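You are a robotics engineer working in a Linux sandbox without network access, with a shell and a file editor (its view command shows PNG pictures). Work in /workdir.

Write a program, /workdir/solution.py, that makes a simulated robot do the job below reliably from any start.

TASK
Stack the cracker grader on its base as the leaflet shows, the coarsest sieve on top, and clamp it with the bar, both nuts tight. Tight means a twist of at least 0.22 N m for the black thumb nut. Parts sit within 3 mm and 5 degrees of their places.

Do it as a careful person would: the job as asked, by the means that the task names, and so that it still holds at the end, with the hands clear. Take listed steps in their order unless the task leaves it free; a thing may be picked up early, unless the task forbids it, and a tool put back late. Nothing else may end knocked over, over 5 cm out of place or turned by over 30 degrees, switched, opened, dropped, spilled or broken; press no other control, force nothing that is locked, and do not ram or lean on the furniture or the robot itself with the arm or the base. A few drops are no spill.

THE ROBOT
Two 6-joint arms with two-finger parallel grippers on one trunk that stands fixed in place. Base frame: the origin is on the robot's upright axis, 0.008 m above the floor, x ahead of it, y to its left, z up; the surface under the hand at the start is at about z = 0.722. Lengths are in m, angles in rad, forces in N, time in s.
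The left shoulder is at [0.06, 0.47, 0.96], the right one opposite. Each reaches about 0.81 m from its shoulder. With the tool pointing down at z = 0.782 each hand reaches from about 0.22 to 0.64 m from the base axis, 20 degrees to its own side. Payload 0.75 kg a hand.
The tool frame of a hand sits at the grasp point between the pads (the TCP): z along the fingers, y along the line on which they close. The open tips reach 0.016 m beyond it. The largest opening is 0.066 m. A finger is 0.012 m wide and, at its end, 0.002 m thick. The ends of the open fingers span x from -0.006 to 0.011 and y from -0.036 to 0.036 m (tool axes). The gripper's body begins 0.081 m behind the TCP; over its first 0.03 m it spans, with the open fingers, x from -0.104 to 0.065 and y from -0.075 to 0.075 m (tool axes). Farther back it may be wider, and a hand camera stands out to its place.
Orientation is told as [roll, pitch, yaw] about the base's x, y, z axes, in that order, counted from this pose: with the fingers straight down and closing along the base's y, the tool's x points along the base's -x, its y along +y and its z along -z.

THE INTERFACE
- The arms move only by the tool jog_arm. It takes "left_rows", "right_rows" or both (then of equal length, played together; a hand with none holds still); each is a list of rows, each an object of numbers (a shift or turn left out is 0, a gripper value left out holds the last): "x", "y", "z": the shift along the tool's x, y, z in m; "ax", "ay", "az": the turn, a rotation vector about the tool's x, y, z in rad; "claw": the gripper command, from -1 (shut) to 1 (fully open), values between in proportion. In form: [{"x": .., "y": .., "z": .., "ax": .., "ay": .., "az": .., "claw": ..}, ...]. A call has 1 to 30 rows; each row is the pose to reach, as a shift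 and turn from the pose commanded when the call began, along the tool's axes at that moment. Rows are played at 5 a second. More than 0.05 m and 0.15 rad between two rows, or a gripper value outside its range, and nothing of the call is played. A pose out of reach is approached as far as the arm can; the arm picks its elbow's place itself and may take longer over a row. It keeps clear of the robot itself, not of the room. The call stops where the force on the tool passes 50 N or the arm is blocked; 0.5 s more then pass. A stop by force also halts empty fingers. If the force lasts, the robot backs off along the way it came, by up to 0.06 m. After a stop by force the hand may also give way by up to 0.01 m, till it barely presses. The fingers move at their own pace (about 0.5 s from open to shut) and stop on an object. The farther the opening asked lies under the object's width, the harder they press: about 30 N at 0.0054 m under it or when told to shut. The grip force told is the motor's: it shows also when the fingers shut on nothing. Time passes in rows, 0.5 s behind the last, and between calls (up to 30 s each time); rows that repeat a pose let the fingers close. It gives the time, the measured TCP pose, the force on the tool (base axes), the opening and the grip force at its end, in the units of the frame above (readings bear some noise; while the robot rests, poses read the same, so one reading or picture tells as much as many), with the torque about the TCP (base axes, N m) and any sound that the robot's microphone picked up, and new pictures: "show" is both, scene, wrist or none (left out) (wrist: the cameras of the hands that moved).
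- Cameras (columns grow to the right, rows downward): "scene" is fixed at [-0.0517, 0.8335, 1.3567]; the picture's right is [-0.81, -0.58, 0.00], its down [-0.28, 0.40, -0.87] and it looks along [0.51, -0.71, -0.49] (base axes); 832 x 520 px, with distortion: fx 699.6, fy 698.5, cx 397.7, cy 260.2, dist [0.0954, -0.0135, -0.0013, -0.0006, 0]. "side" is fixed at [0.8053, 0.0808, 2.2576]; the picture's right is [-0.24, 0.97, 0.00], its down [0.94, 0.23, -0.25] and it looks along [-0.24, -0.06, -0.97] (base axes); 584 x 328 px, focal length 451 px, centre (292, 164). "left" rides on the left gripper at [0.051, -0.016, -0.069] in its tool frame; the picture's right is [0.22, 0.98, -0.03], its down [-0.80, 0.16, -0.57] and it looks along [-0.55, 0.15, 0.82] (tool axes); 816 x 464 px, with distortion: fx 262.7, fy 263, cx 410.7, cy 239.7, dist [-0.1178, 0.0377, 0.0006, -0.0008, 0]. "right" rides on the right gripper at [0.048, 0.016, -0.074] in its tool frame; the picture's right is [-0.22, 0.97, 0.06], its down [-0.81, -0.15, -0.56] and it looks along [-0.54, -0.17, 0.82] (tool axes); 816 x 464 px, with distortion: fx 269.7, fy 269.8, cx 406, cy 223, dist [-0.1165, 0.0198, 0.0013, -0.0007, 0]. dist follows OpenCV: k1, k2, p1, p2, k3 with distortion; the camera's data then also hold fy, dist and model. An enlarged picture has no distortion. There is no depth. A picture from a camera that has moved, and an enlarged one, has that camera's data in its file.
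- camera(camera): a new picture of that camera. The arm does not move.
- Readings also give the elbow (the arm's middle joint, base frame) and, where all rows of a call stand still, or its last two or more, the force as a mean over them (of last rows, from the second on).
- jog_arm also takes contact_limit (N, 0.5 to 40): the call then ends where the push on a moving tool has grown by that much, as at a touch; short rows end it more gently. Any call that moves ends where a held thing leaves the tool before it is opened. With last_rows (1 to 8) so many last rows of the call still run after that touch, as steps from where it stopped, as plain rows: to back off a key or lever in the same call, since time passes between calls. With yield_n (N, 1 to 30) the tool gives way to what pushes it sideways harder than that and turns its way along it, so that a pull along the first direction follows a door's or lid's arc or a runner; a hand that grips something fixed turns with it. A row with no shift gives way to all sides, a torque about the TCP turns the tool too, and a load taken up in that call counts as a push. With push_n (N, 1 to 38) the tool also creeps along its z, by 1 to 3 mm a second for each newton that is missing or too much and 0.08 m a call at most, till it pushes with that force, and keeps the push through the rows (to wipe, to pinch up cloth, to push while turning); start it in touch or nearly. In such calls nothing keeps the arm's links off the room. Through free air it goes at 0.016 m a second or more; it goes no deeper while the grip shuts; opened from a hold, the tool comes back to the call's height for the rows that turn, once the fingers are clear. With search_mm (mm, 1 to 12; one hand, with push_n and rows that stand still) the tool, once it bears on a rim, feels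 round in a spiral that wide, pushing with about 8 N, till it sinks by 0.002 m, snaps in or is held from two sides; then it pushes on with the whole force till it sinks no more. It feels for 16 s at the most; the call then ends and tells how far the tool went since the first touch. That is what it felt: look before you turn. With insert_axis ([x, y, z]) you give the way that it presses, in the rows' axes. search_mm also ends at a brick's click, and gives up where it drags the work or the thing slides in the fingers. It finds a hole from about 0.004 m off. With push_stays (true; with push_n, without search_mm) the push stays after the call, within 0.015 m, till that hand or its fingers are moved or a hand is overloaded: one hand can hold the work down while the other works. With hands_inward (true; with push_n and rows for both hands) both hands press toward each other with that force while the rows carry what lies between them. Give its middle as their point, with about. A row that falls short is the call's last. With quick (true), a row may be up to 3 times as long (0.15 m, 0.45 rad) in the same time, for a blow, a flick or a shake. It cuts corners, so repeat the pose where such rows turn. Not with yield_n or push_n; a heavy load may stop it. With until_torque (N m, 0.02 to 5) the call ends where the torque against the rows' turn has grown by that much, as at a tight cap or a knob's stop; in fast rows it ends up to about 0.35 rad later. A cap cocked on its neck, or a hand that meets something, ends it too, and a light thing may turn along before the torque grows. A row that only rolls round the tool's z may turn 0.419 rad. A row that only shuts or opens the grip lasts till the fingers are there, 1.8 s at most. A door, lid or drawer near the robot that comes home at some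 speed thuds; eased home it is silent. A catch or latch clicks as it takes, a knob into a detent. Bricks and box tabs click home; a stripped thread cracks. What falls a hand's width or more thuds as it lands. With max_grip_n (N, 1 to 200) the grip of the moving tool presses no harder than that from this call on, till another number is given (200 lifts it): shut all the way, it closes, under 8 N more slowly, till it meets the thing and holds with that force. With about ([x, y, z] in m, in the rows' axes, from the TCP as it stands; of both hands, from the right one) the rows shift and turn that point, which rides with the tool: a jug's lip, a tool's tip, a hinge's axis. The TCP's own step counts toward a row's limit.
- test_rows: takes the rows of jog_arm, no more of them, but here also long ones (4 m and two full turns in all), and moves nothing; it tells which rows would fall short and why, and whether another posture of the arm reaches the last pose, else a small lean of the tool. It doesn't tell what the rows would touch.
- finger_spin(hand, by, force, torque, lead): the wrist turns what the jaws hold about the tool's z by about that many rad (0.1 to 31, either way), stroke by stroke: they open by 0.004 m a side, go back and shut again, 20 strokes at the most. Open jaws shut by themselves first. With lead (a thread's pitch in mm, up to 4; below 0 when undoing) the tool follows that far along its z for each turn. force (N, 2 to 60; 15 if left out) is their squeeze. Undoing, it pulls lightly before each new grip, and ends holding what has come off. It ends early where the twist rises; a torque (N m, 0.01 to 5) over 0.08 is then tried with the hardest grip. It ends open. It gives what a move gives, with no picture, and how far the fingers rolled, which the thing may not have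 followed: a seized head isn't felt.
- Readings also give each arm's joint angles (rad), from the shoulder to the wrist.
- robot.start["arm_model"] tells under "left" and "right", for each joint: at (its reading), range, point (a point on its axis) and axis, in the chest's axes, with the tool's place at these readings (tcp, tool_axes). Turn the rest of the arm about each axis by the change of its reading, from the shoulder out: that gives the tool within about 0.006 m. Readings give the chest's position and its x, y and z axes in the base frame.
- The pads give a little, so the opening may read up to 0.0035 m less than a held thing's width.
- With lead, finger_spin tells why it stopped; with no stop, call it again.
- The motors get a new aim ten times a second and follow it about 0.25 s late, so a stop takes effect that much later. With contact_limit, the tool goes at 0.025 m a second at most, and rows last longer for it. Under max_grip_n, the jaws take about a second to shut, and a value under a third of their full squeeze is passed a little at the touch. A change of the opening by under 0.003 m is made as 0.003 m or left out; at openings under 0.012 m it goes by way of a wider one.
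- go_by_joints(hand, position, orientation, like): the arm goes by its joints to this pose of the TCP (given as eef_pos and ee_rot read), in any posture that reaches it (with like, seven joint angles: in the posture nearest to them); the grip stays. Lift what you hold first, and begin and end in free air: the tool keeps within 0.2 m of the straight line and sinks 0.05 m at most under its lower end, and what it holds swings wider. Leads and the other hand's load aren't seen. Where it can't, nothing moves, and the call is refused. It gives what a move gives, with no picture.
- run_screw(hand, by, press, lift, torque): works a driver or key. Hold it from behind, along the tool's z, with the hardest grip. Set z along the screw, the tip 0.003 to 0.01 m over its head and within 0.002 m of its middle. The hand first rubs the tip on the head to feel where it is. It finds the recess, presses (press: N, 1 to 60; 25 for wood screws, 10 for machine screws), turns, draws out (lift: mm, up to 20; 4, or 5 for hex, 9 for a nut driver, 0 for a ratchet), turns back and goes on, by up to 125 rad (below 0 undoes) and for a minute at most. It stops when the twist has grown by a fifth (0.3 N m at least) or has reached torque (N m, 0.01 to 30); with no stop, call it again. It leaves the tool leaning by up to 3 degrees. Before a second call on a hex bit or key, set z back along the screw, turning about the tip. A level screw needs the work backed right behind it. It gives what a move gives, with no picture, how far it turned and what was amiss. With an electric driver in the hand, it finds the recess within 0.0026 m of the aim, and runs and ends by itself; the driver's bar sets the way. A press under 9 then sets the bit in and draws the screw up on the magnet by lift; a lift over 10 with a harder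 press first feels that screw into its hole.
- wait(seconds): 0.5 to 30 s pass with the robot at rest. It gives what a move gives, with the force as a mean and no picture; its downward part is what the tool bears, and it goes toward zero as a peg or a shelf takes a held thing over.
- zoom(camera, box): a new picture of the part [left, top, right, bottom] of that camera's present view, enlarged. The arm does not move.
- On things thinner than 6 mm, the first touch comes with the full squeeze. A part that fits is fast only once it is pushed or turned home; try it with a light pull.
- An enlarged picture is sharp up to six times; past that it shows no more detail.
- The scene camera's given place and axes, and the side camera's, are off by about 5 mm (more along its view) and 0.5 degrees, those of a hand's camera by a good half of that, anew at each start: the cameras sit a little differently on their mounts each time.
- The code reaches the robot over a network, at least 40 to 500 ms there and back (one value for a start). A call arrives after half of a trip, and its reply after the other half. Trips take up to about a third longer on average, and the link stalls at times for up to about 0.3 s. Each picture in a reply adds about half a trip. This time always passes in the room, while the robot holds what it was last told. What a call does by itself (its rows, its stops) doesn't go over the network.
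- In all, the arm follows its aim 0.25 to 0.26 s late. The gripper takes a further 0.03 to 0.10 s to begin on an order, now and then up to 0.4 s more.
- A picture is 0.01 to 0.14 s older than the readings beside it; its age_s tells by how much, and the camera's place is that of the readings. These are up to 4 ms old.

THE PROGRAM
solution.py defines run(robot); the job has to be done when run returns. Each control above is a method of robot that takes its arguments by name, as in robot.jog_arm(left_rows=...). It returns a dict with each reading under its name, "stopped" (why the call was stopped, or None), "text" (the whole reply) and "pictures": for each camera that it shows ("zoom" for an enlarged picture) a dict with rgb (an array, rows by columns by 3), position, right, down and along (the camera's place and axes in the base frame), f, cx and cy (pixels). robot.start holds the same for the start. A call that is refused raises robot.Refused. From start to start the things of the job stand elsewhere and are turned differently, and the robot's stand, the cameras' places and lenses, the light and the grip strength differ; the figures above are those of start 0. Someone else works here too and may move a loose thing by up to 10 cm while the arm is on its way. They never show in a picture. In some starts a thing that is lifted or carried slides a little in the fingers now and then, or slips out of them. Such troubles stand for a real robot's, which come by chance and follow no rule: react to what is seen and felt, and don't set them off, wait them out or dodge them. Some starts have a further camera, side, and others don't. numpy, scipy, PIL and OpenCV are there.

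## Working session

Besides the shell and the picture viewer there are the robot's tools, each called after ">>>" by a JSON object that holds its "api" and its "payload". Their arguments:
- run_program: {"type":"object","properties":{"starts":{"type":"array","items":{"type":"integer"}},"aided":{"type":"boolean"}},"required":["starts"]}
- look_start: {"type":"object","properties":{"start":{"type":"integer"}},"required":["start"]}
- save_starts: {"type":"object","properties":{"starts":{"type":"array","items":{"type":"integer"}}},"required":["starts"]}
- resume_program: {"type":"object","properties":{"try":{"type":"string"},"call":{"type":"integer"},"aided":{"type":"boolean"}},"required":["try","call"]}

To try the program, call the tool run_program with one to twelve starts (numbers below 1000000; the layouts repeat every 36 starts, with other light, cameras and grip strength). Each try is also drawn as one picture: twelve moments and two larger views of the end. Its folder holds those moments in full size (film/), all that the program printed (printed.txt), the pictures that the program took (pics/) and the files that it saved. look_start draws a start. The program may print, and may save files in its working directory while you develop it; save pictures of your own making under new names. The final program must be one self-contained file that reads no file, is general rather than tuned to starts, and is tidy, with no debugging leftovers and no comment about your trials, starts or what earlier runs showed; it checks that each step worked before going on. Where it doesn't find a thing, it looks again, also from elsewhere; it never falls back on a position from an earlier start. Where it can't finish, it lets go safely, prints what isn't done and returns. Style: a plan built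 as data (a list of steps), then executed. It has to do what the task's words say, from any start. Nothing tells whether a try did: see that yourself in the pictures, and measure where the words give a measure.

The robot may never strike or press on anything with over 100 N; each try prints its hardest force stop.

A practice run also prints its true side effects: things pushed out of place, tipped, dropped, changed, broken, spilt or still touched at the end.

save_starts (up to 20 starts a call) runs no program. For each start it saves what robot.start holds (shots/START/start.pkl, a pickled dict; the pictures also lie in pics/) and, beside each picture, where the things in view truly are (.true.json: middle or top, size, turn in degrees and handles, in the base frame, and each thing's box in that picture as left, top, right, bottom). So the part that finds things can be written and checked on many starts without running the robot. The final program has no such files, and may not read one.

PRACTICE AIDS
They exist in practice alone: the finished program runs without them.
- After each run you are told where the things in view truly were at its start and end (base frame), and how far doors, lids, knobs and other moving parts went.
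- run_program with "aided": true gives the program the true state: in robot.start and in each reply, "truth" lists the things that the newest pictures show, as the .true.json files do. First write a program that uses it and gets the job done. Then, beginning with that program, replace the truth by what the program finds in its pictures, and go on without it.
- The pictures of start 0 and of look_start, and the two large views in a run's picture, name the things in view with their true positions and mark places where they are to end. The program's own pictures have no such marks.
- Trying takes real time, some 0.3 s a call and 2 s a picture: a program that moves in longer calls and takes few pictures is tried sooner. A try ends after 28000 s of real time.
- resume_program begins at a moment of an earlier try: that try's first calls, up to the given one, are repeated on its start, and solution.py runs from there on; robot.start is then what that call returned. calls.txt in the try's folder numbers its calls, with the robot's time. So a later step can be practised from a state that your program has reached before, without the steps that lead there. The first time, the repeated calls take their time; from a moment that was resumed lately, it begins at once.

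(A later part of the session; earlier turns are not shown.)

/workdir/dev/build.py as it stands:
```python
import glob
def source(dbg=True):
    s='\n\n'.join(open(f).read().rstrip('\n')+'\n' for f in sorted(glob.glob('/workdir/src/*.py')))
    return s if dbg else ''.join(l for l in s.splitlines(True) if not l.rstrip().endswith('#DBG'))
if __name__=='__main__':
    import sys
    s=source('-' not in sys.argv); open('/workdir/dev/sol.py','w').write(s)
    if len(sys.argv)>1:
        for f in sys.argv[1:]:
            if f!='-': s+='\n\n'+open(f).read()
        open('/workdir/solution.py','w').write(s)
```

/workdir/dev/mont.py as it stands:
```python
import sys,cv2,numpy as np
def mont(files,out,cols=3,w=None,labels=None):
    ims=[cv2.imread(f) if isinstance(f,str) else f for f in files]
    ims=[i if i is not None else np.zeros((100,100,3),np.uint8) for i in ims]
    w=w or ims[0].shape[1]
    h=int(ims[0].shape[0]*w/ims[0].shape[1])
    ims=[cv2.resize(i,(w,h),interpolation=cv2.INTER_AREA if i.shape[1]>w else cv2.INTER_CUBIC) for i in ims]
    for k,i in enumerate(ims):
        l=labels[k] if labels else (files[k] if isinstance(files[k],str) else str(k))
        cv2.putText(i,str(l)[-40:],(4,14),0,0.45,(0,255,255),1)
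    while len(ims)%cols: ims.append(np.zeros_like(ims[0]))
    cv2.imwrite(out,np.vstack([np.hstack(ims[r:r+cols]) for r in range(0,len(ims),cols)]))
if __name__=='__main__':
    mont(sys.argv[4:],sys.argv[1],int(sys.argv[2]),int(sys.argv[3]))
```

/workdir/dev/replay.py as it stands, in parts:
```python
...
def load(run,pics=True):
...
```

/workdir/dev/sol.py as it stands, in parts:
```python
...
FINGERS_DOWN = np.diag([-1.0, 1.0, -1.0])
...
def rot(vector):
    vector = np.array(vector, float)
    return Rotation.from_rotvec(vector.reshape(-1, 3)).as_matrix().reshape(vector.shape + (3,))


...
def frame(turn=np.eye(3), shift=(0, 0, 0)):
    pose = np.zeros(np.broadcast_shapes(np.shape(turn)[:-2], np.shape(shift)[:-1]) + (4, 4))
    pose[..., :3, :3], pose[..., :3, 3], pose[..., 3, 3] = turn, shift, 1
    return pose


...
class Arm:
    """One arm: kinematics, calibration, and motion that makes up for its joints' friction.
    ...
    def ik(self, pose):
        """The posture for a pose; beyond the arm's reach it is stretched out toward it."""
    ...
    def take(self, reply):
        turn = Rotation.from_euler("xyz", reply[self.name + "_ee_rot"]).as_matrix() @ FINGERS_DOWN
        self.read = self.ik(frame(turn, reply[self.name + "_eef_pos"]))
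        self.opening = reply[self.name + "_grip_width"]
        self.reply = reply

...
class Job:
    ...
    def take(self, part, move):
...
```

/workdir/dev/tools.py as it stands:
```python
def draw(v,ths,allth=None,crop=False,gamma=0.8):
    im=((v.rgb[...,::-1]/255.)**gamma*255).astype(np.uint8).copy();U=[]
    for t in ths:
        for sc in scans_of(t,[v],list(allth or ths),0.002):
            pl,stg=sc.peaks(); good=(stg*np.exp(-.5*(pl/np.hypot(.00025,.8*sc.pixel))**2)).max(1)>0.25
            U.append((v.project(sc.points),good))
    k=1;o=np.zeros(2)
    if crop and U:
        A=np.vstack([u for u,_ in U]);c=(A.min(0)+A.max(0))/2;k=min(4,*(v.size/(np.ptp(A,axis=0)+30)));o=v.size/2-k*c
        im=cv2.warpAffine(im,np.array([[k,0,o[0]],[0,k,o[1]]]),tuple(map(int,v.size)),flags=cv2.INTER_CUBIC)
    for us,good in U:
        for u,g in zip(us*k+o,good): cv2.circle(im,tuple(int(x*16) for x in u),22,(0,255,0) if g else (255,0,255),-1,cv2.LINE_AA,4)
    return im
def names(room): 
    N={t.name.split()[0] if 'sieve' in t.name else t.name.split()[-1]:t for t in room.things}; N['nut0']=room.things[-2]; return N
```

```bash
cd /workdir && dev/lg 025_start256 | sed -n '/^STEP 12/,/^STEP 13/p' | grep "swing 0.00" | sed -E 's/ t0//g; s/ s0.975//; s/swing //' | cut -c1-90 | head -22 | awk 'NR%3==1'; cat > dev/t21.py <<'E'
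from off import *
np.set_printoptions(precision=2)
def track(run,want):
    st,c=load(run,False)
    class Rb: start=st
    A={h:Arm(Rb,h) for h in('left','right')}; C={}
    c=[x for x in c if not isinstance(x[2],str)]
    for i,(n,k,r) in enumerate(c):
        if n=='go_by_joints': C[k['hand']]=frame(Rotation.from_euler('xyz',k['orientation']).as_matrix()@FINGERS_DOWN,k['position'])
        if n=='jog_arm':
            h='left' if 'left_rows' in k else 'right'; w=k[h+'_rows'][-1]
            C[h]=C[h]@frame(rot([w['ax'],w['ay'],w['az']]),[w['x'],w['y'],w['z']])
            if i+1 in want:
                a=A[h]; a.take(r); W=np.r_[r[h+'_force'],r[h+'_torque']]
                print(i+1,'q',a.read,'aim-read',np.round((a.ik(C[h])-a.read)*1000))
if __name__=='__main__': track('025_start256',[579,580,581,582,589,590,592,593,602,603,605,606,615,616,618,619,624,625,626])
E
python3 dev/t21.py; cp dev/t21.py dev/track.py
```

```text
 580 938 0.00 left 40.8 open 38.6 T -0.36 [-2. 0.1 -3.8] Fz -1.3 T(555 20 934 y-23) T(511 
 586 964 0.00 left 37.1 open 38.5 T -0.26 [-0.76 -0.86 0.04] Fz -1.5 T(557 20 933 y123) T(
 593 990 0.00 left 33.5 open 38.4 T -0.26 [0.22 -0.1 -0.42] Fz -0.8 T(562 18 932 y-90) T(5
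 599 1016 0.00 left 29.8 open 38.2 T -0.27 [-0.18 -0.02 0.04] Fz -1.2 T(562 18 931 y59) T(
 606 1042 0.00 left 26.1 open 38.4 T -0.21 [0.76 0.03 0.2 ] Fz -2.4 T(567 17 931 y-151) T(
 612 1068 0.00 left 22.5 open 38.4 T -0.27 [-0.49 -0.59 -0.14] Fz -1.2 T(568 18 930 y0) T(
 619 1095 0.00 left 18.8 open 38.5 T -0.30 [0. 0.2 1.2] Fz -1.6 T(575 17 929 y152) T(524 -
 627 1125 0.00 left 15.1 open 38.6 T -0.38 [-3.3 -3.2 -1.5] Fz -1.5 T(579 16 929 y-17) T(5
579 q [-0.6   1.08  0.55 -0.58  1.06  1.01] aim-read [ -0.   0. -16.  -3.   9.   2.]
580 q [-0.9   0.99  0.73  0.69  0.88 -0.97] aim-read [ -4.   1. -27.   6.  11.  -3.]
581 q [-0.6   1.09  0.54 -0.58  1.07  1.01] aim-read [ -1.  -5. -11.  -7.   7.  -0.]
582 q [-0.9   1.    0.71  0.69  0.89 -0.98] aim-read [ -3.  -6. -16.   6.   4.  -1.]
589 q [-0.6   1.08  0.55 -0.58  1.05  1.01] aim-read [ -4.   0. -22.  -7.  19.  -1.]
590 q [-0.9   0.99  0.72  0.69  0.89 -0.98] aim-read [ -4.  -3. -21.   6.   9.  -2.]
592 q [-0.59  1.11  0.49 -0.57  1.09  1.  ] aim-read [ -1.  -1. -20. -11.  17.   6.]
593 q [-0.89  1.01  0.69  0.68  0.89 -0.95] aim-read [ -3.  -7. -16.   3.   5.  -1.]
602 q [-0.59  1.11  0.48 -0.57  1.09  1.  ] aim-read [ -6.  -5. -12. -11.  11.   3.]
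603 q [-0.89  1.    0.7   0.68  0.88 -0.95] aim-read [ -5.  -1. -22.  10.  14.  -6.]
605 q [-0.58  1.15  0.42 -0.57  1.13  1.  ] aim-read [ -6.   0. -23.  -4.  17.  -4.]
606 q [-0.88  1.02  0.67  0.66  0.89 -0.92] aim-read [ -5.  -7. -12.   9.   5.  -8.]
615 q [-0.58  1.14  0.43 -0.57  1.11  1.  ] aim-read [ -9.   5. -32. -13.  24.   4.]
616 q [-0.88  1.02  0.67  0.66  0.88 -0.92] aim-read [ -5.  -7. -11.   9.   5.  -9.]
618 q [-0.58  1.24  0.24 -0.56  1.21  0.97] aim-read [ -6. -15.   9. -13.   5.   7.]
619 q [-0.87  1.03  0.64  0.63  0.87 -0.87] aim-read [ -6.  -6.  -9.  15.   0. -16.]
624 q [-0.57  1.26  0.22 -0.55  1.22  0.96] aim-read [-11. -25.  19. -19.  -4.  16.]
625 q [-0.62  1.06  0.62 -0.48  0.89  0.81] aim-read [ -7. -59.  -3.   2.  -3.  -9.]
626 q [-0.57  1.22  0.27 -0.56  1.2   0.98] aim-read [ -8.   4. -28. -10.  14.  -0.]
```

```bash
cd /workdir && wc -l src/* && cat src/a_geometry* src/b_arm*
```

```text
  101 src/a_geometry.py
  206 src/b_arm.py
  200 src/c_view.py
  168 src/d_shapes.py
  142 src/e_fit.py
  142 src/f_room.py
   60 src/g_grip.py
   85 src/h_find.py
   47 src/i_leaflet.py
   86 src/j_wrench.py
  534 src/k_job.py
   45 src/l_plan.py
 1816 total
"""Stack the cracker grader in the leaflet's order, lay the bar on it and tighten both nuts.

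The arms first calibrate themselves from their hand cameras. Every part is then found by
fitting its outline to the pictures, and every step of the plan is checked the same way.
Lengths are in m and angles in rad; a pose is a 4 x 4 matrix in the base frame.
"""
import contextlib
import copy
import itertools
from collections import namedtuple

import cv2
import numpy as np
from scipy import linalg, ndimage, signal, sparse
from scipy.sparse.csgraph import connected_components, dijkstra
from scipy.spatial.transform import Rotation

MM = 0.001
DEG = np.pi / 180
X, Y, Z = np.eye(3)
FINGERS_DOWN = np.diag([-1.0, 1.0, -1.0])


class Trouble(Exception):
    """A step did not work as planned."""


# ---------------------------------------------------------------- geometry

def norm(v):
    return np.linalg.norm(v, axis=-1)


def unit(v):
    return v / np.maximum(norm(v), 1e-12)[..., None]


def wrap(angle, period=2 * np.pi):
    return (angle + period / 2) % period - period / 2


def rot(vector):
    vector = np.array(vector, float)
    return Rotation.from_rotvec(vector.reshape(-1, 3)).as_matrix().reshape(vector.shape + (3,))


def about(axis, angle):
    return rot(np.multiply.outer(angle, axis))


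def frame(turn=np.eye(3), shift=(0, 0, 0)):
    pose = np.zeros(np.broadcast_shapes(np.shape(turn)[:-2], np.shape(shift)[:-1]) + (4, 4))
    pose[..., :3, :3], pose[..., :3, 3], pose[..., 3, 3] = turn, shift, 1
    return pose


def inv(pose):
    return np.linalg.inv(pose)


def carry(pose, points):
    """Points given in the frame `pose`, in the frame that holds it."""
    points = np.asarray(points, float)
    if points.ndim == 1:
        return pose[..., :3, :3] @ points + pose[..., :3, 3]
    return points @ np.swapaxes(pose[..., :3, :3], -1, -2) + pose[..., None, :3, 3]


def raised(pose, height):
    return frame(shift=np.multiply.outer(height, Z)) @ pose


def nudged(pose, step):
    """The pose shifted by step[:3] and turned about its own origin by step[3:]."""
    return frame(rot(step[..., 3:]) @ pose[..., :3, :3], pose[..., :3, 3] + step[..., :3])


def step_to(pose, goal):
    """The step that nudges `pose` onto `goal`."""
    turn = goal[..., :3, :3] @ np.swapaxes(pose[..., :3, :3], -1, -2)
    return np.concatenate([goal[..., :3, 3] - pose[..., :3, 3], Rotation.from_matrix(turn).as_rotvec()], -1)


def tilt_of(pose):
    return np.arccos(np.clip(pose[..., 2, 2], -1, 1))


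def yaw_of(pose):
    return np.arctan2(pose[..., 1, 0], pose[..., 0, 0])


def heading(angle):
    return np.stack([np.cos(angle), np.sin(angle), np.zeros_like(angle)], -1)


def grid(*axes):
    return np.array(list(itertools.product(*axes)), float)


def score_of(option):
    return option[0]
# ---------------------------------------------------------------- the arms

# Corners of one finger: x, y beyond half of the opening, z (tool axes).
FINGER = MM * np.array([(-3, 0, 16), (10, 0, 16), (-3, 3, 16), (10, 3, 16), (-19, 20, -25), (21, 20, -25),
                        (-28, 8, -48), (28, 8, -48), (-28, 25, -48), (28, 25, -48),
                        (-22, 8, -80), (22, 8, -80), (-22, 28, -80), (22, 28, -80)])
# Balls (x, y, z, radius) that fill one finger, and the rest of the hand.
FINGER_BALLS = MM * np.array([(-1, 1.5, 14, 2), (3.5, 1.5, 14, 2), (8, 1.5, 14, 2), (-1, 4.5, 7, 4), (8, 4.5, 7, 4),
                              (-4, 8, -3, 5.5), (8, 8, -3, 5.5), (-8, 11, -15, 7), (10, 11, -15, 7),
                              (-13, 14, -30, 9), (14, 14, -30, 9), (-18, 16, -48, 11), (18, 16, -48, 11),
                              (0, 16, -52, 11), (-11, 18, -68, 13), (11, 18, -68, 13)])
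BODY_BALLS = MM * np.array([(x, y, -88, 17) for x in (-8, 8) for y in range(-64, 65, 16)]
                           + [(30, 0, -88, 20), (53, -10, -80, 19), (53, 10, -80, 19), (-14, 0, -118, 36),
                              (-55, 0, -128, 22), (-90, -10, -120, 27), (-90, 10, -120, 27),
                              (-14, 0, -160, 38), (0, 0, -200, 38)])
FINGERTIP = MM * np.array([3.5, 0, 16])
WIDEST = 0.066
FULL_SQUEEZE = 200
STIFFNESS = np.array([100, 230, 300, 80, 100, 18])


class Arm:
    """One arm: kinematics, calibration, and motion that makes up for its joints' friction.

    Postures are six angles: waist, upper arm from upright, elbow bend, and the wrist's roll, pitch
    and roll. `read` is the posture that the motors tell; the true one lies `offset` from it.
    The fingers grip with `squeeze`, and the hand bears down with `press` (N).
    """

    def __init__(self, robot, name):
        start, model = robot.start, robot.start["arm_model"][name]
        self.robot, self.name = robot, name
        shoulder, elbow, wrist = np.array(model["point"])[[1, 3, 5]]
        self.shoulder, self.side = shoulder + start["chest position"], np.sign(shoulder[1])
        self.upper, self.fore, self.hand = norm(elbow - shoulder), norm(wrist - elbow), norm(model["tcp"] - wrist)
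        crank = np.arccos((elbow - shoulder)[2] / self.upper) * np.sign((elbow - shoulder)[:2] @ (wrist - shoulder)[:2])
        self.limits = np.array(model["range"])[[0, 1, 3, 4, 5, 6]] + np.outer([0.1, 0.02, 0.1, 0.1, 0.1, 0.1], [1, -1])
        self.limits[1:3] += np.array([[1], [-1]]) * (crank - model["at"][1])
        self.limits[2, 0], self.limits[4, 0] = 0.38, 0.3
        self.offset, self.held, self.squeeze, self.press = np.zeros(6), None, FULL_SQUEEZE, 0
        self.take(start)
        self.aim = self.read.copy()
        self.way, self.lag_change = np.zeros(6), np.zeros((2, 6))
        self.told_mount = inv(self.fk(self.read)) @ told_camera_pose(start["pictures"][name])
        self.mount = self.told_mount

    def fk(self, q, joints=False):
        q = np.asarray(q)
        waist = about(Z, q[..., 0])
        forearm = waist @ about(Y, q[..., 1] + q[..., 2])
        tool = forearm @ about(Z, q[..., 3]) @ about(Y, q[..., 4]) @ about(Z, q[..., 5])
        elbow = self.shoulder + self.upper * (waist @ about(Y, q[..., 1]))[..., 2]
        wrist = elbow + self.fore * forearm[..., 2]
        pose = frame(tool, wrist + self.hand * tool[..., 2])
        return (pose, elbow, wrist) if joints else pose

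    def ik(self, pose):
        """The posture for a pose; beyond the arm's reach it is stretched out toward it."""
        d = pose[..., :3, 3] - self.hand * pose[..., :3, 2] - self.shoulder
        waist = np.arctan2(d[..., 1], d[..., 0])
        bend = np.arccos(np.clip((norm(d) ** 2 - self.upper ** 2 - self.fore ** 2) / (2 * self.upper * self.fore), -1, 1))
        lift = np.arctan2(norm(d[..., :2]), d[..., 2]) - np.arctan2(self.fore * np.sin(bend),
                                                                    self.upper + self.fore * np.cos(bend))
        m = about(Y, -lift - bend) @ about(Z, -waist) @ pose[..., :3, :3]
        return np.stack([waist, lift, bend, np.arctan2(m[..., 1, 2], m[..., 0, 2]),
                         np.arccos(np.clip(m[..., 2, 2], -1, 1)), np.arctan2(m[..., 2, 1], -m[..., 2, 0])], -1)

    def slack(self, q):
        """How far a posture lies within the joints' limits."""
        read = q - self.offset
        return np.minimum(read - self.limits[:, 0], self.limits[:, 1] - read).min(-1)

    def jacobian(self, q, point=np.eye(4)):
        """How a frame that rides on the tool shifts and turns with each joint."""
        return step_to(self.fk(q) @ point, self.fk(q + 1e-5 * np.eye(6)) @ point).T / 1e-5

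    def balls(self, q, opening):
        """Centres and radii of balls that fill the fingers, the hand and the forearm."""
        pose, elbow, wrist = self.fk(q, joints=True)
        finger = FINGER_BALLS + [0, opening / 2, 0, 0]
        local = np.vstack([finger, finger * [1, -1, 1, 1], BODY_BALLS])
        forearm = wrist[..., None, :] + np.linspace(0.12, 1, 8)[:, None] * (elbow - wrist)[..., None, :]
        return np.concatenate([carry(pose, local[:, :3]), forearm], -2), np.r_[local[:, 3], np.full(8, 0.04)]

    @property
    def q(self):
        return self.read + self.offset

    @property
    def pose(self):
        return self.fk(self.q)

    def take(self, reply):
        turn = Rotation.from_euler("xyz", reply[self.name + "_ee_rot"]).as_matrix() @ FINGERS_DOWN
        self.read = self.ik(frame(turn, reply[self.name + "_eef_pos"]))
        self.opening = reply[self.name + "_grip_width"]
        self.reply = reply

    def hold(self, thing):
        """Note that the fingers hold this thing now, or nothing."""
        (thing or self.held).ride_on(thing and self)
        self.held = thing

    def aim_anew(self):
        """Command the present posture outright, so that the rows start from a known pose."""
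        self.way, self.press = np.zeros(6), 0
        self.aim = self.read + self.lag(self.read, 0)
        pose = self.fk(self.aim)
        angles = Rotation.from_matrix(pose[:3, :3] @ FINGERS_DOWN).as_euler("xyz")
        self.take(self.robot.go_by_joints(hand=self.name, position=pose[:3, 3].tolist(), orientation=angles.tolist(),
                                          like=list(self.reply[self.name + "_joint angles"])))

    def lag(self, q, way):
        """How far the aim has to lead each joint while it turns that way."""
        lever = 0.6 * np.sin(q[1]) + 0.4 * np.sin(q[1] + q[2])
        rising = np.array([0.002, 0.018 - 0.012 * lever, 0.007, -0.002, 0.003, 0.005]) + self.lag_change[0]
        falling = np.array([-0.002, -0.008 - 0.028 * lever, -0.007, -0.009, -0.005, -0.002]) + self.lag_change[1]
        return (rising + falling) / 2 + way * (rising - falling) / 2

    def send(self, aims, opening=None):
        """Play a list of aimed postures, each in as few rows as it needs."""
        aims = np.vstack([self.aim, aims])
        steps = step_to(self.fk(aims[:-1]), self.fk(aims[1:]))
        counts = np.maximum(norm(steps[:, :3]) / 0.045, norm(steps[:, 3:]) / 0.135).astype(int)
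        aims = np.vstack([np.linspace(a, b, count + 2)[1:] for a, b, count in zip(aims, aims[1:], counts)])
        claw = {} if opening is None else {"claw": float(np.clip(2 * opening / WIDEST - 1, -1, 1))}
        for first in range(0, len(aims), 30):
            batch = np.array(aims[first:first + 30])
            steps = step_to(np.eye(4), inv(self.fk(self.aim)) @ self.fk(batch))
            rows = [dict(zip(("x", "y", "z", "ax", "ay", "az"), map(float, step)), **claw) for step in steps]
            self.take(self.robot.jog_arm(max_grip_n=self.squeeze, **{self.name + "_rows": rows}))
            self.aim = batch[-1]
            if self.reply["stopped"]:
                why = self.reply["stopped"]
                self.aim_anew()
                raise Trouble(f"the {self.name} arm stopped: {why}")

    def follow(self, postures, speed=1.0, learn=True, opening=None):
        """Go through true postures; `learn` when the way ends in free air, where the lag can be told."""
        corners = np.vstack([self.q, postures]) - self.offset
        fine = np.vstack([np.linspace(a, b, 12)[1:] for a, b in zip(corners, corners[1:])])
        fine = np.vstack([corners[0], fine])
        steps = step_to(self.fk(fine[:-1]), self.fk(fine[1:]))
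        pace = np.max([norm(steps[:, :3]) / 0.026, norm(steps[:, 3:]) / 0.08, abs(np.diff(fine, axis=0)).max(1) / 0.1], 0)
        clock = np.r_[0, np.cumsum(pace / np.repeat(speed * np.ones(len(corners) - 1), 11) + 1e-9)]
        phase = np.linspace(0, 1, int(clock[-1]) + 2)[1:]
        ticks = clock[-1] * (phase - 0.35 * np.sin(2 * np.pi * phase) / (2 * np.pi))
        aims, last, run = [self.aim] * (opening is not None), corners[0], np.zeros(6)
        for q in np.array([np.interp(ticks, clock, column) for column in fine.T]).T:
            way = np.where(abs(q - last) > 3e-4, np.sign(q - last), self.way)
            run = np.where(way == self.way, run, 0) + abs(q - last)
            self.way, last = way, q
            aims.append(q + self.lag(q, way) - self.press * self.jacobian(q)[2] / STIFFNESS)
        self.send(aims + aims[-1:] * (opening is None), opening)
        if learn:
            self.learn(run > 0.01)

    def learn(self, moved):
        """Correct the lag of the joints that have just moved from where they came to rest."""
        miss = np.clip(self.aim - self.read - self.lag(self.read, self.way), -0.01, 0.01) * moved
        self.lag_change += miss * np.where(np.array([[1], [-1]]) == self.way, 0.7, 0.5)
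        self.lag_change = np.clip(self.lag_change, -0.03, 0.03)

    def glide(self, goal, speed=0.3, learn=True):
        """Take the tool to a pose in a straight line."""
        path = self.ik(nudged(self.pose, np.linspace(0, 1, 7)[1:, None] * step_to(self.pose, goal)))
        if self.slack(path).min() < -0.1 or abs(np.diff(np.vstack([self.q, path]), axis=0)).max() > 1:
            raise Trouble(f"the {self.name} arm cannot reach")
        self.follow(path, speed, learn)

    def settle(self, goal, within, tries):
        """Bring the tool, or the thing that it holds, onto `goal` by small corrections; gives how far off it stays."""
        point, span = (self.held.own, max(0.7 * self.held.radius, 0.03)) if self.held else (np.eye(4), 0.03)
        weight = np.array([1, 1, 0.6, span, span, 0.01 if self.held and self.held.shape.round else span])
        for _ in range(tries):
            miss = step_to(self.pose @ point, goal) * weight
            if norm(miss) < within:
                break
            jacobian = self.jacobian(self.q, point) * weight[:, None]
            options = []
            for used in grid(*[(0, 1)] * 6)[1:]:
                change = np.linalg.lstsq(jacobian * used, miss, rcond=None)[0] * used
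                reverses = (change * self.way < 0) @ np.array([0.3, 1.5, 0.6, 0.3, 0.4, 0.1])
                options.append((norm(miss - jacobian @ change) + (0.03 * used.sum() + 0.3 * reverses) * within, change))
            change = min(options, key=score_of)[1]
            way = np.where(change != 0, np.sign(change), self.way)
            across = np.maximum(way * (self.read + self.lag(self.read, way) - self.aim), 0) * way * (change != 0)
            before, self.way = self.read, way
            a0=self.aim#DBG
            self.send([self.aim + 0.85 * change + 0.7 * across])
            NOTE(self.name,before,a0,self.aim,self.read,change,self.lag(before,way),step_to(goal,self.pose@point))#DBG
            self.learn((self.read - before) * way > 0.0025)
        return norm(step_to(self.pose @ point, goal) * weight)

    def open_to(self, opening):
        self.send([self.aim], opening)

    def ease(self):
        """Stop pressing on whatever the tool touches."""
        self.way, self.press = np.zeros(6), 0
        self.send([self.read + self.lag(self.read, 0)])


def told_camera_pose(picture):
    u, _, v = np.linalg.svd(np.array([picture["right"], picture["down"], picture["along"]], float).T)
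    return frame(u @ v, picture["position"])
```

```bash
cd /workdir && cat src/k_job* | head -420
```

```text
# ---------------------------------------------------------------- the job

# A part's place on the base (mm): along the line of the posts, its foot's height, and how far above that it first touches.
Seat = namedtuple("Seat", "x z entry")
LAYER_SEATS = [Seat(0, 45.6 + 28.05 * layer, 7) for layer in range(5)]
BAR_SEAT = Seat(0, 184, 22)
ONE_HANDED = (LID, NUT)

TABLE_HEIGHTS = np.arange(0.7, 0.765, 0.008)
TABLE_MIDDLE, TABLE_HALF = (0.5, 0.05), (0.32, 0.75)
LOOSE_DOUBT = doubt_of(3 * MM, 4 * MM, 0.05, 0.03)


class Job:
    """What is known of the grader, and the steps that put it together. A step raises Trouble where it
    did not work, and may then be taken again."""

    def __init__(self, robot):
        self.arms = [Arm(robot, name) for name in ("left", "right")]
        self.room = Room(self.arms, TABLE_HEIGHTS[-1])
        self.things = self.room.things
        self.base = Thing("base", BASE)
        self.layers = [Thing("pan", PAN), Thing("fine sieve", SIEVE, colour="blue"),
                       Thing("medium sieve", SIEVE, colour="yellow"), Thing("coarse sieve", SIEVE, colour="red"),
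                       Thing("lid", LID, colour="black")]
        self.bar = Thing("bar", BAR)
        self.nuts = [Thing("nut", NUT, colour="black") for _ in range(2)]
        self.nut_for, self.cleared, self.astray, self.tried = {}, [], set(), set()
        self.survey, self.surveys, self.spots, self.sheets, self.ground = [], 0, None, [], []

    # ---- looking

    def look_around(self):
        """Pictures of the whole table, from other postures each time."""
        random, views = np.random.default_rng(self.surveys), []
        for arm in self.arms:
            self.room.rest(arm)
        for arm in self.arms:
            for posture in SURVEY + bool(self.surveys) * random.uniform(-1, 1, SURVEY.shape) * [0.1, 0, 0, 0.15, 0.1, 0.3]:
                arm.follow([on_side(arm, posture)], 1.3)
                views.append(self.room.photo(arm))
            arm.follow([on_side(arm, REST)], 1.3)
        self.surveys += 1
        return views

    def nearest_arm(self, place):
        return min(self.arms, key=lambda arm: norm(arm.shoulder - place))

    def calibrate(self):
        for arm in self.arms:
            arm.aim_anew()
            arm.follow([arm.q + [0, -0.15, 0, 0, 0.1, 0], on_side(arm, REST)])
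        self.survey += self.look_around()
        self.spots, doubt = calibrate(self.arms, self.survey)
        LOG('calibrated',len(self.spots),round(doubt*1000,2))#DBG
        if doubt > 1.3 * MM:
            raise Trouble("the pictures do not tell where the hands are")

    def search_for_base(self, views):
        """Find the base's ring, or the topmost part on it, anywhere on the table; then the line of its posts."""
        stacked = [part for part in [*self.layers, self.bar] if part.carrier is self.base]
        if stacked:
            top, above = copy.copy(stacked[-1]), stacked[-1].own
            top.ride_on(None)
            found = find(top, doubt_of(3 * MM, MM, turn=0.03), views, [], TABLE_MIDDLE, TABLE_HALF, [top.place[2]])
        else:
            top, above = Thing("ring", RING, scale=self.base.scale, colour="black"), np.eye(4)
            found = find(top, doubt_of(2 * MM, 4 * MM, size=0.04), views, [], TABLE_MIDDLE, TABLE_HALF, TABLE_HEIGHTS)
        if not found:
            return False
        options = []
        for yaw in np.arange(0, 180, 15) * DEG if top.shape.round else (0, np.pi):
            self.base.pose, self.base.scale = top.pose @ frame(about(Z, yaw)) @ inv(above), top.scale
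            options.append((search(self.base, doubt_of(tilt=0.005, turn=0.08), views, self.things), self.base.pose))
        self.base.pose = max(options, key=score_of)[1]
        return recognise(self.base, doubt_of(2 * MM, 2 * MM, 0.01, 0.02, 0 if stacked else 0.02), views, self.things)

    def find_base(self):
        if not self.search_for_base(self.survey):
            self.survey = self.look_around()
            raise Trouble("the base is not to be seen")
        self.room.table = self.base.place[2]
        self.sheets = standing_sheets(self.spots, self.room.table)
        self.room.obstacles += self.sheets
        self.things.append(self.base)
        self.ground += list(self.base.at(grid((-90, 90), (-65, 65), [0])))

    def search_for(self, part, views, middle, half, heights=(MM, BOARD + MM)):
        """Find a loose part; it is taken to lie level unless it clearly rests on an edge."""
        if not find(part, LOOSE_DOUBT, views, self.things, middle, half, self.room.table + np.array(heights)):
            return False
        turn = part.pose[:3, :3]
        if not part.shape.round:
            along = unit(turn[:, 0] * [1, 1, abs(turn[2, 0]) > 1.5 * DEG])
            turn = np.c_[along, unit(np.cross(Z, along)), unit(np.cross(along, np.cross(Z, along)))]
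        elif tilt_of(part.pose) * part.radius < 4.5 * MM:
            turn = np.eye(3)
        part.pose = frame(turn, part.at(Z * part.shape.face / MM)) @ frame(shift=-Z * part.shape.face * part.scale)
        LOG('found',part.name,part.place*1000,round(tilt_of(part.pose)/DEG,1),TRUE(part))#DBG
        return True

    def find_parts(self):
        for part in [*self.layers[::-1], self.bar, *self.nuts]:
            if part not in self.things:
                part.scale = self.base.scale
                if not self.search_for(part, self.survey, TABLE_MIDDLE, TABLE_HALF):
                    self.survey = self.look_around()
                    raise Trouble(f"the {part.name} is not to be seen")
                self.things.append(part)
                self.ground.append(part.place)

    def read_leaflet(self):
        for distance, elevation in ((0.4, 0.7), (0.3, 1.0), (0.5, 0.45)):
            for sheet in sorted(self.sheets, key=lambda sheet: norm(sheet.place - self.base.place)):
                points = sheet.at(grid((-200, -100, 0, 100, 200), (-130, -50, 30, 110), [5]))
                arm = self.nearest_arm(sheet.place)
                self.room.travel(arm, self.room.vantage(arm, points, distance, elevation, facing=sheet.pose[:3, 2]))
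                upper = upper_colour(sheet, self.room.photo(arm, points), self.things)
                if upper:
                    self.layers[1:3] = sorted(self.layers[1:3], key=lambda sieve: sieve.colour == upper)
                    return
        self.survey += self.look_around()
        self.sheets = standing_sheets(calibrate(self.arms, self.survey)[0], self.room.table)
        self.room.obstacles[1:] = self.sheets
        raise Trouble("the leaflet does not show the sieves' order")

    def seat_pose(self, seat, like=None):
        """The pose of a part on a seat, turned about the base's axis as the pose `like` is."""
        yaw = 0 if like is None else yaw_of(inv(self.base.pose) @ like)
        if seat == BAR_SEAT:
            yaw = np.pi * np.round(yaw / np.pi)
        return frame(self.base.pose[:3, :3] @ about(Z, yaw), self.base.at([seat.x, 0, seat.z]))

    def measure_base(self, size=0.0):
        """Look at the base closely, from three sides, and give the pictures; where it is gone, look for it."""
        for _ in range(2):
            free = [arm for arm in self.arms if not arm.held]
            views = self.room.look([free[0], free[-1], free[0]], self.base.outline, 0.28, 0.5, self.base)
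            for aside, turn in ((2 * MM, 0.02), (8 * MM, 0.1)):
                if recognise(self.base, doubt_of(aside, MM, 0.006, turn, size), views, self.things, least=0.65):
                    for thing in self.things:
                        thing.scale = self.base.scale
                    self.astray.discard(self.base)
                    LOG('base',self.base.place*1000,self.base.pose[:2,2]/DEG,round(yaw_of(self.base.pose)/DEG,1),round(self.base.scale,4),TRUE(self.base),STACK(self))#DBG
                    return views
            self.put_back()
            if not self.search_for_base(self.look_around()):
                break
        raise Trouble("the base is not to be seen")

    def find_again(self, part):
        """Look for a part where it was, then around there, then all over the table."""
        arm = self.nearest_arm(part.place)
        for hand in self.arms:
            self.room.rest(hand)
        arm.open_to(WIDEST)
        around = np.r_[part.place[:2], self.room.table] + grid((-0.15, 0, 0.15), (-0.15, 0, 0.15), [0.02])
        views = self.room.look([arm] * 3, np.vstack([around, part.place]), 0.3, 1.1, part)
        raised_up = part.place[2] > self.room.table + 0.03
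        anywhere = np.arange(0.02, self.base.height, 0.012)
        if not (raised_up and recognise(part, LOOSE_DOUBT, views, self.things) or self.search_for(part, views, part.place, 0.16)):
            views += self.look_around()
            if not (self.search_for(part, views, TABLE_MIDDLE, TABLE_HALF) or self.search_for(part, views, part.place, 0.25, anywhere)):
                raise Trouble(f"the {part.name} is not to be seen")
        self.astray.discard(part)

    def gauge(self, arm, part, seat, looks):
        """Compare a part with its seat in the arm's picture, and in the other hand's from `looks` new places
        (with none, from where it is)."""
        other, small = self.room.other(arm), part.shape is NUT
        points = np.vstack([part.outline, raised(part.pose, -0.04)[:3, 3]])
        if not small:
            points = np.vstack([points, self.base.outline[self.base.local(self.base.outline)[:, 2] > (seat.z - 60) * MM]])
        views = self.room.look([other] * looks, points, *((0.16, 0.2) if small else (0.22, 0.5)), part)
        views = (views or [self.room.photo(other, points)]) + [self.room.photo(arm, points if small else None)]
        return self.compare(part, seat, views)

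    def compare(self, part, seat, views):
        """Fit a part and the base to the same pictures; gives how far the part is from its seat: aside, above and in tilt."""
        base_doubt, undo = doubt_of(MM, 0.4 * MM, 0.001, 0.005), remember(self.things)
        before=[self.base.pose]#DBG
        for doubt in (doubt_of(1.5 * MM, 1.5 * MM, 0.025, 0.015), doubt_of(5 * MM, 5 * MM, 0.12, 0.04)):
            search(self.base, 1.5 * base_doubt, views, self.things)
            search(part, doubt, views, self.things)
            match = refine({self.base: base_doubt, part: doubt}, views, self.things, 2 * VIEW_DOUBT)
            miss = step_to(self.seat_pose(seat, part.pose), part.pose)
            LOG('gauge',part.name,'%.2f'%match,'base',step_to(before[0],self.base.pose)[[0,1,2,5]]*1000,'miss',miss[:5+(not part.shape.round)]*1000,MISS(part,self.base,seat))#DBG
            if match > 0.5:
                return norm(miss[:2]), miss[2], norm(miss[3:])
            undo()
        self.astray.add(self.base)
        raise Trouble(f"the {part.name} and the base are not seen where they should be")

    # ---- taking and putting

    def reach_for(self, arm, part, grip):
        """Bring the open fingers around a part, looking at it on the way."""
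        whole = self.base if part.carrier is self.base else part
        arm.open_to(HANDLES[part.shape].opening * MM)
        self.room.travel(arm, arm.ik(raised(part.pose @ grip, HOVER)))
        for height, doubt in ((0.6 * HOVER, doubt_of(2.5 * MM, 1.5 * MM, 0, 0.02)), (0, doubt_of(MM, 0.7 * MM, 0, 0.01))):
            view = self.room.photo(arm, surroundings(part) if part.shape is NUT else None)
            if not recognise(whole, doubt, [view], self.things, by_colour=height > 0):
                self.astray.add(whole)
                raise Trouble(f"the {part.name} is not where it was")
            if height:
                arm.glide(raised(part.pose @ grip, height))
                arm.settle(raised(part.pose @ grip, height), 2 * MM, 4)
                arm.glide(part.pose @ grip)
        miss = arm.settle(part.pose @ grip, MM, 6)
        LOG('around',part.name,step_to(part.pose@grip,arm.pose)*1000)#DBG
        if miss > 3 * MM:
            self.astray.add(part)
            raise Trouble(f"the fingers do not get around the {part.name}")

    def take(self, part, move):
        arm, part.pose = move.arm, move.start
        LOG('take',part.name,arm.name,'effort %.2f'%move.effort,'lean',round(180-tilt_of(move.grip)/DEG))#DBG
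        self.reach_for(arm, part, move.grip)
        if part.place[2] < self.room.table + 0.03:
            self.cleared.append(frame(about(Z, yaw_of(part.pose)), part.place))
        self.astray.add(part)
        arm.open_to(0)
        LOG('shut',round(arm.opening*1000,1))#DBG
        if not has_in_fingers(arm, part):
            raise Trouble(f"the fingers missed the {part.name}")
        giver = part.carrier
        arm.hold(part)
        if giver in self.arms:
            giver.held = None
            self.let_go(giver, part)
            self.room.rest(giver)
        else:
            arm.glide(raised(arm.pose, 0.03))
        self.check_hold(arm)

    def hand_over(self, part, give, take):
        self.room.travel(give.arm, give.arm.ik(give.goal @ inv(part.own)))
        self.check_hold(give.arm)
        give.arm.settle(give.goal, 2 * MM, 4)
        self.take(part, take._replace(start=part.pose @ inv(give.goal) @ take.start))

    def check_hold(self, arm):
        """See that the part is still in the fingers, and how it lies in them."""
        part = arm.held
        if not has_in_fingers(arm, part):
            raise Trouble(f"the {part.name} slipped out of the fingers")
        view = self.room.photo(arm, part.outline if part.shape is NUT else None)
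        for doubt in (doubt_of(2.5 * MM, 1.5 * MM, 0.005, 0.02), doubt_of(5 * MM, 5 * MM, 0.1, 0.05)):
            if recognise(part, doubt, [view], self.things, by_colour=False):
                return

    def let_go(self, arm, part):
        arm.ease()
        if arm.held:
            arm.hold(None)
        arm.open_to((HANDLES[part.shape].width * part.scale + 13) * MM)
        arm.glide(raised(arm.pose, 0.03))

    def set_down(self, arm, place):
        """Lower the held part onto the bar, or onto the table or a board, whichever it meets."""
        part = arm.held
        self.room.travel(arm, arm.ik(raised(place, 0.03) @ inv(part.own)))
        self.check_hold(arm)
        arm.settle(raised(place, 0.02), 2 * MM, 4)
        if place[2, 3] > self.room.table + 0.03:
            feel_down(arm, place, MM)
        else:
            for height in np.arange(0.006, -0.02, -0.004):
                arm.glide(raised(place, height) @ inv(part.own), learn=False)
                LOG('lower',round(height*1000),step_to(place,part.pose)*1000)#DBG
                if part.place[2] > place[2, 3] + height + 4 * MM:
                    break
        self.let_go(arm, part)
        part.pose = frame(about(Z, yaw_of(part.pose)), part.place)
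        LOG('set down',part.place*1000,TRUE(part))#DBG
        views = [self.room.photo(arm)] + self.room.look([arm], surroundings(part), 0.22, 0.8, part)
        if recognise(part, doubt_of(3 * MM, 2 * MM, turn=0.03), views, self.things):
            self.astray.discard(part)

    def gap_around(self, part, place):
        """How far a part would be from all other things at that place."""
        points = carry(place @ inv(part.pose), np.vstack([part.outline, part.place]))
        return min(thing.distance(points).min() for thing in self.things + self.room.obstacles if thing is not part)

    def put_back(self):
        """Set what the hands hold down where it, or else another part, has lain."""
        for arm in self.arms:
            if part := arm.held:
                for place in self.cleared[::-1]:
                    effort = efforts(self.room, arm, part, place, 0.03, inv(part.own)[None])
                    if np.isfinite(effort.min()) and self.gap_around(part, place) > 0:
                        self.set_down(arm, alike(part, place)[effort.argmin()])
                        break
                else:
                    raise Trouble(f"there is no place to set the {part.name} down")

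    def free_places(self, part):
        """Places between the arms where the table has room for a round part and shows no edge, each with a cost."""
        middle = np.array([0.42, 0, self.room.table + BOARD / 2])
        cells = level_cells(middle, 0.4) + Z * middle[2]
        views = self.room.look(self.arms, middle + grid((-0.15, 0, 0.15), (-0.25, 0, 0.25), [0]), 0.4, 1.2)
        edges, shown = chart(views, cells, self.things)
        rough = np.where(shown, ndimage.gaussian_filter(abs(edges), 1), 0.55)
        hull = cv2.convexHull(np.array(self.ground, np.float32)[:, :2].copy())
        options, chosen = [], []
        for point in middle + grid(np.arange(-0.2, 0.2, 0.015), np.arange(-0.24, 0.25, 0.015), [0]):
            outside = -cv2.pointPolygonTest(hull, tuple(point[:2]), True)
            if outside < part.radius + 8 * MM and (gap := self.gap_around(part, frame(shift=point))) > 0.01:
                roughness = rough[norm(cells - point) < part.radius + 8 * MM].max()
                far = sum(max(norm((point - arm.shoulder)[:2]) - 0.52, 0) ** 2 for arm in self.arms)
                cost = (8 if part.shape is NUT else 2) * roughness ** 2 + 0.5 * max(1.5 - gap / 0.015, 0)
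                if outside < 0 or roughness < 0.4:
                    options.append((cost + 50 * far + max(1 - gap / 0.06, 0), cost, point))
        for _, cost, point in sorted(options, key=score_of):
            if len(chosen) < 30 and all(norm(point - other[:3, 3]) > 0.025 for _, other in chosen):
                chosen.append((cost, frame(shift=point)))
        im=cv2.cvtColor((rough*400).clip(0,255).astype(np.uint8),8); [cv2.circle(im,tuple(((p[1::-1,3]-cells[0,0,1::-1])/CELL).astype(int).tolist()),2,(0,255-min(255,int(c*200)),255),-1) for c,p in chosen]; cv2.imwrite(f'rough{self.arms[0].robot.n}.png',im[::-1,::-1])#DBG
        return chosen

    def passing_places(self, part):
        """Where a part can change hands, each place with a cost and the room that each hand has there.

        A part with room for two hands is passed in the air, each hand keeping to its side; the others are set down.
        """
        if part.shape not in ONE_HANDED:
            for x, y, z in grid((0.3, 0.35, 0.4), (-0.1, -0.05, 0, 0.05, 0.1), (0.1, 0.18, 0.26)):
                place, parted = frame(about(Z, np.pi / 2), (x, y, self.room.table + z)), copy.copy(self.room)
                parted.obstacles = parted.obstacles + [Thing("border", Shape(boxes=[(4, 500, -300, 500)]), place)]
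                if self.gap_around(part, place) > 0.035:
                    yield 0.3 + z + 2 * (0.4 - x), place, parted
            return
        for cost, place in self.free_places(part):
            yield cost, place, self.room
        if self.bar.carrier is self.base:
            for x in range(-45, 46, 15):
                yield 0.5, self.seat_pose(Seat(x, NUT_ON_BAR, 0)), self.room

    def moves_to(self, part, seat):
        """For each arm: the efforts of its grips at a seat."""
        goal, found = self.seat_pose(seat), {}
        for arm in self.arms:
            found[arm] = efforts(self.room, arm, part, goal, seat.entry * MM + 0.02)
            if part.shape is NUT:
                sweep = sweeps(self.room, arm, part, goal, grips_on(part))
                found[arm] += np.where(sweep > 3.5 * NOTCH, 0.4 / np.clip(sweep, NOTCH, 3), np.inf)
        return goal, found

    def fetch(self, part, seat, passed=False):
        """Take a part with a hand that reaches its seat; where that is awkward, the other hand passes it on."""
        if part in self.astray:
            self.find_again(part)
        goal, puts = self.moves_to(part, seat)
        takes = {arm: efforts(self.room, arm, part, part.pose) for arm in self.arms}
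        ways = [(move.effort, move) for move in (best_move(arm, part, part.pose, takes[arm], goal, puts[arm]) for arm in self.arms)]
        if min(ways, key=score_of)[0] > 2.1 and not passed:
            for cost, place, room in self.passing_places(part):
                there = {arm: efforts(room, arm, part, place) for arm in self.arms}
                for giver, taker in (self.arms, self.arms[::-1]):
                    give = best_move(giver, part, part.pose, takes[giver], place, there[giver])
                    take = best_move(taker, part, place, there[taker], goal, puts[taker])
                    ways.append((cost + give.effort + take.effort, give, take))
            LOG('relay? direct %.2f best %.2f'%(min(ways[:2],key=score_of)[0],min(ways,key=score_of)[0]),min(ways,key=score_of)[1].goal[:3,3])#DBG
        effort, move, *onward = min(ways, key=score_of)
        if np.isinf(effort):
            self.astray.add(part)
            raise Trouble(f"no hand can bring the {part.name} to its place")
        self.take(part, move)
        if onward and part.shape in ONE_HANDED:
            self.set_down(move.arm, move.goal)
            self.fetch(part, seat, passed=True)
        elif onward:
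            self.hand_over(part, move, *onward)

    def lower_onto(self, part, seat):
        """Bring a part onto its seat and keep hold of it; gives the arm."""
        if self.base in self.astray:
            self.measure_base()
        if not any(arm.held for arm in self.arms):
            self.fetch(part, seat)
        arm, = [arm for arm in self.arms if arm.held]
        entry, on_stud = seat.entry * part.scale * MM, part not in self.layers
        grips = inv(part.own)[None]
        effort = efforts(self.room, arm, part, self.seat_pose(seat), entry + 0.015, grips)[0]
        if part.shape is NUT:
            effort += 0.4 / np.clip(sweeps(self.room, arm, part, self.seat_pose(seat), grips)[0], 0.01, 3)
        if np.isinf(effort.min()):
            self.put_back()
            raise Trouble(f"the {part.name} lies badly in the fingers")
        turned = alike(part, self.seat_pose(seat))[effort.argmin()]

        def above(height):
            return raised(self.seat_pose(seat, turned), height)

        self.room.travel(arm, arm.ik(above(entry + 0.015) @ inv(part.own)))
        self.check_hold(arm)
        for _ in range(3):
            arm.glide(above(entry + 9 * MM) @ inv(part.own))
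            self.gauge(arm, part, seat, 1 + on_stud)
            below = [layer for layer in self.layers if layer.carrier is self.base and not on_stud]
            off_centre = (below[-1].place - self.base.at(Z * (seat.z - 28))) * [0.6, 0.6, 0] if below else np.zeros(3)
            feel_down(arm, frame(shift=off_centre) @ above(0), entry)
            aside, height, tilt = self.gauge(arm, part, seat, 0)
            if aside < (1.3 if part.shape is NUT else 4) * MM and height < (1 if part.shape is NUT else 3) * MM:
                if not on_stud:
                    arm.settle(above(0.5 * MM), 0.9 * MM, 4)
                return arm
            arm.glide(raised(arm.pose, entry + 0.013 - height))
        self.put_back()
        raise Trouble(f"the {part.name} does not go onto its place")

    def sits(self, part, seat):
        """Whether a part lies on its seat; a little more leeway is given once it has been set right."""
        miss = step_to(self.seat_pose(seat, part.pose), part.pose)
        return norm(miss[:2]) < (2.8 if part in self.tried else 2) * MM and abs(miss[2]) < 2 * MM and norm(miss[3:]) < 2.5 * DEG

    def fit(self, part, seat):
        if part in self.astray and not part.carrier:
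            self.find_again(part)
        if part.carrier or not self.sits(part, seat):
```

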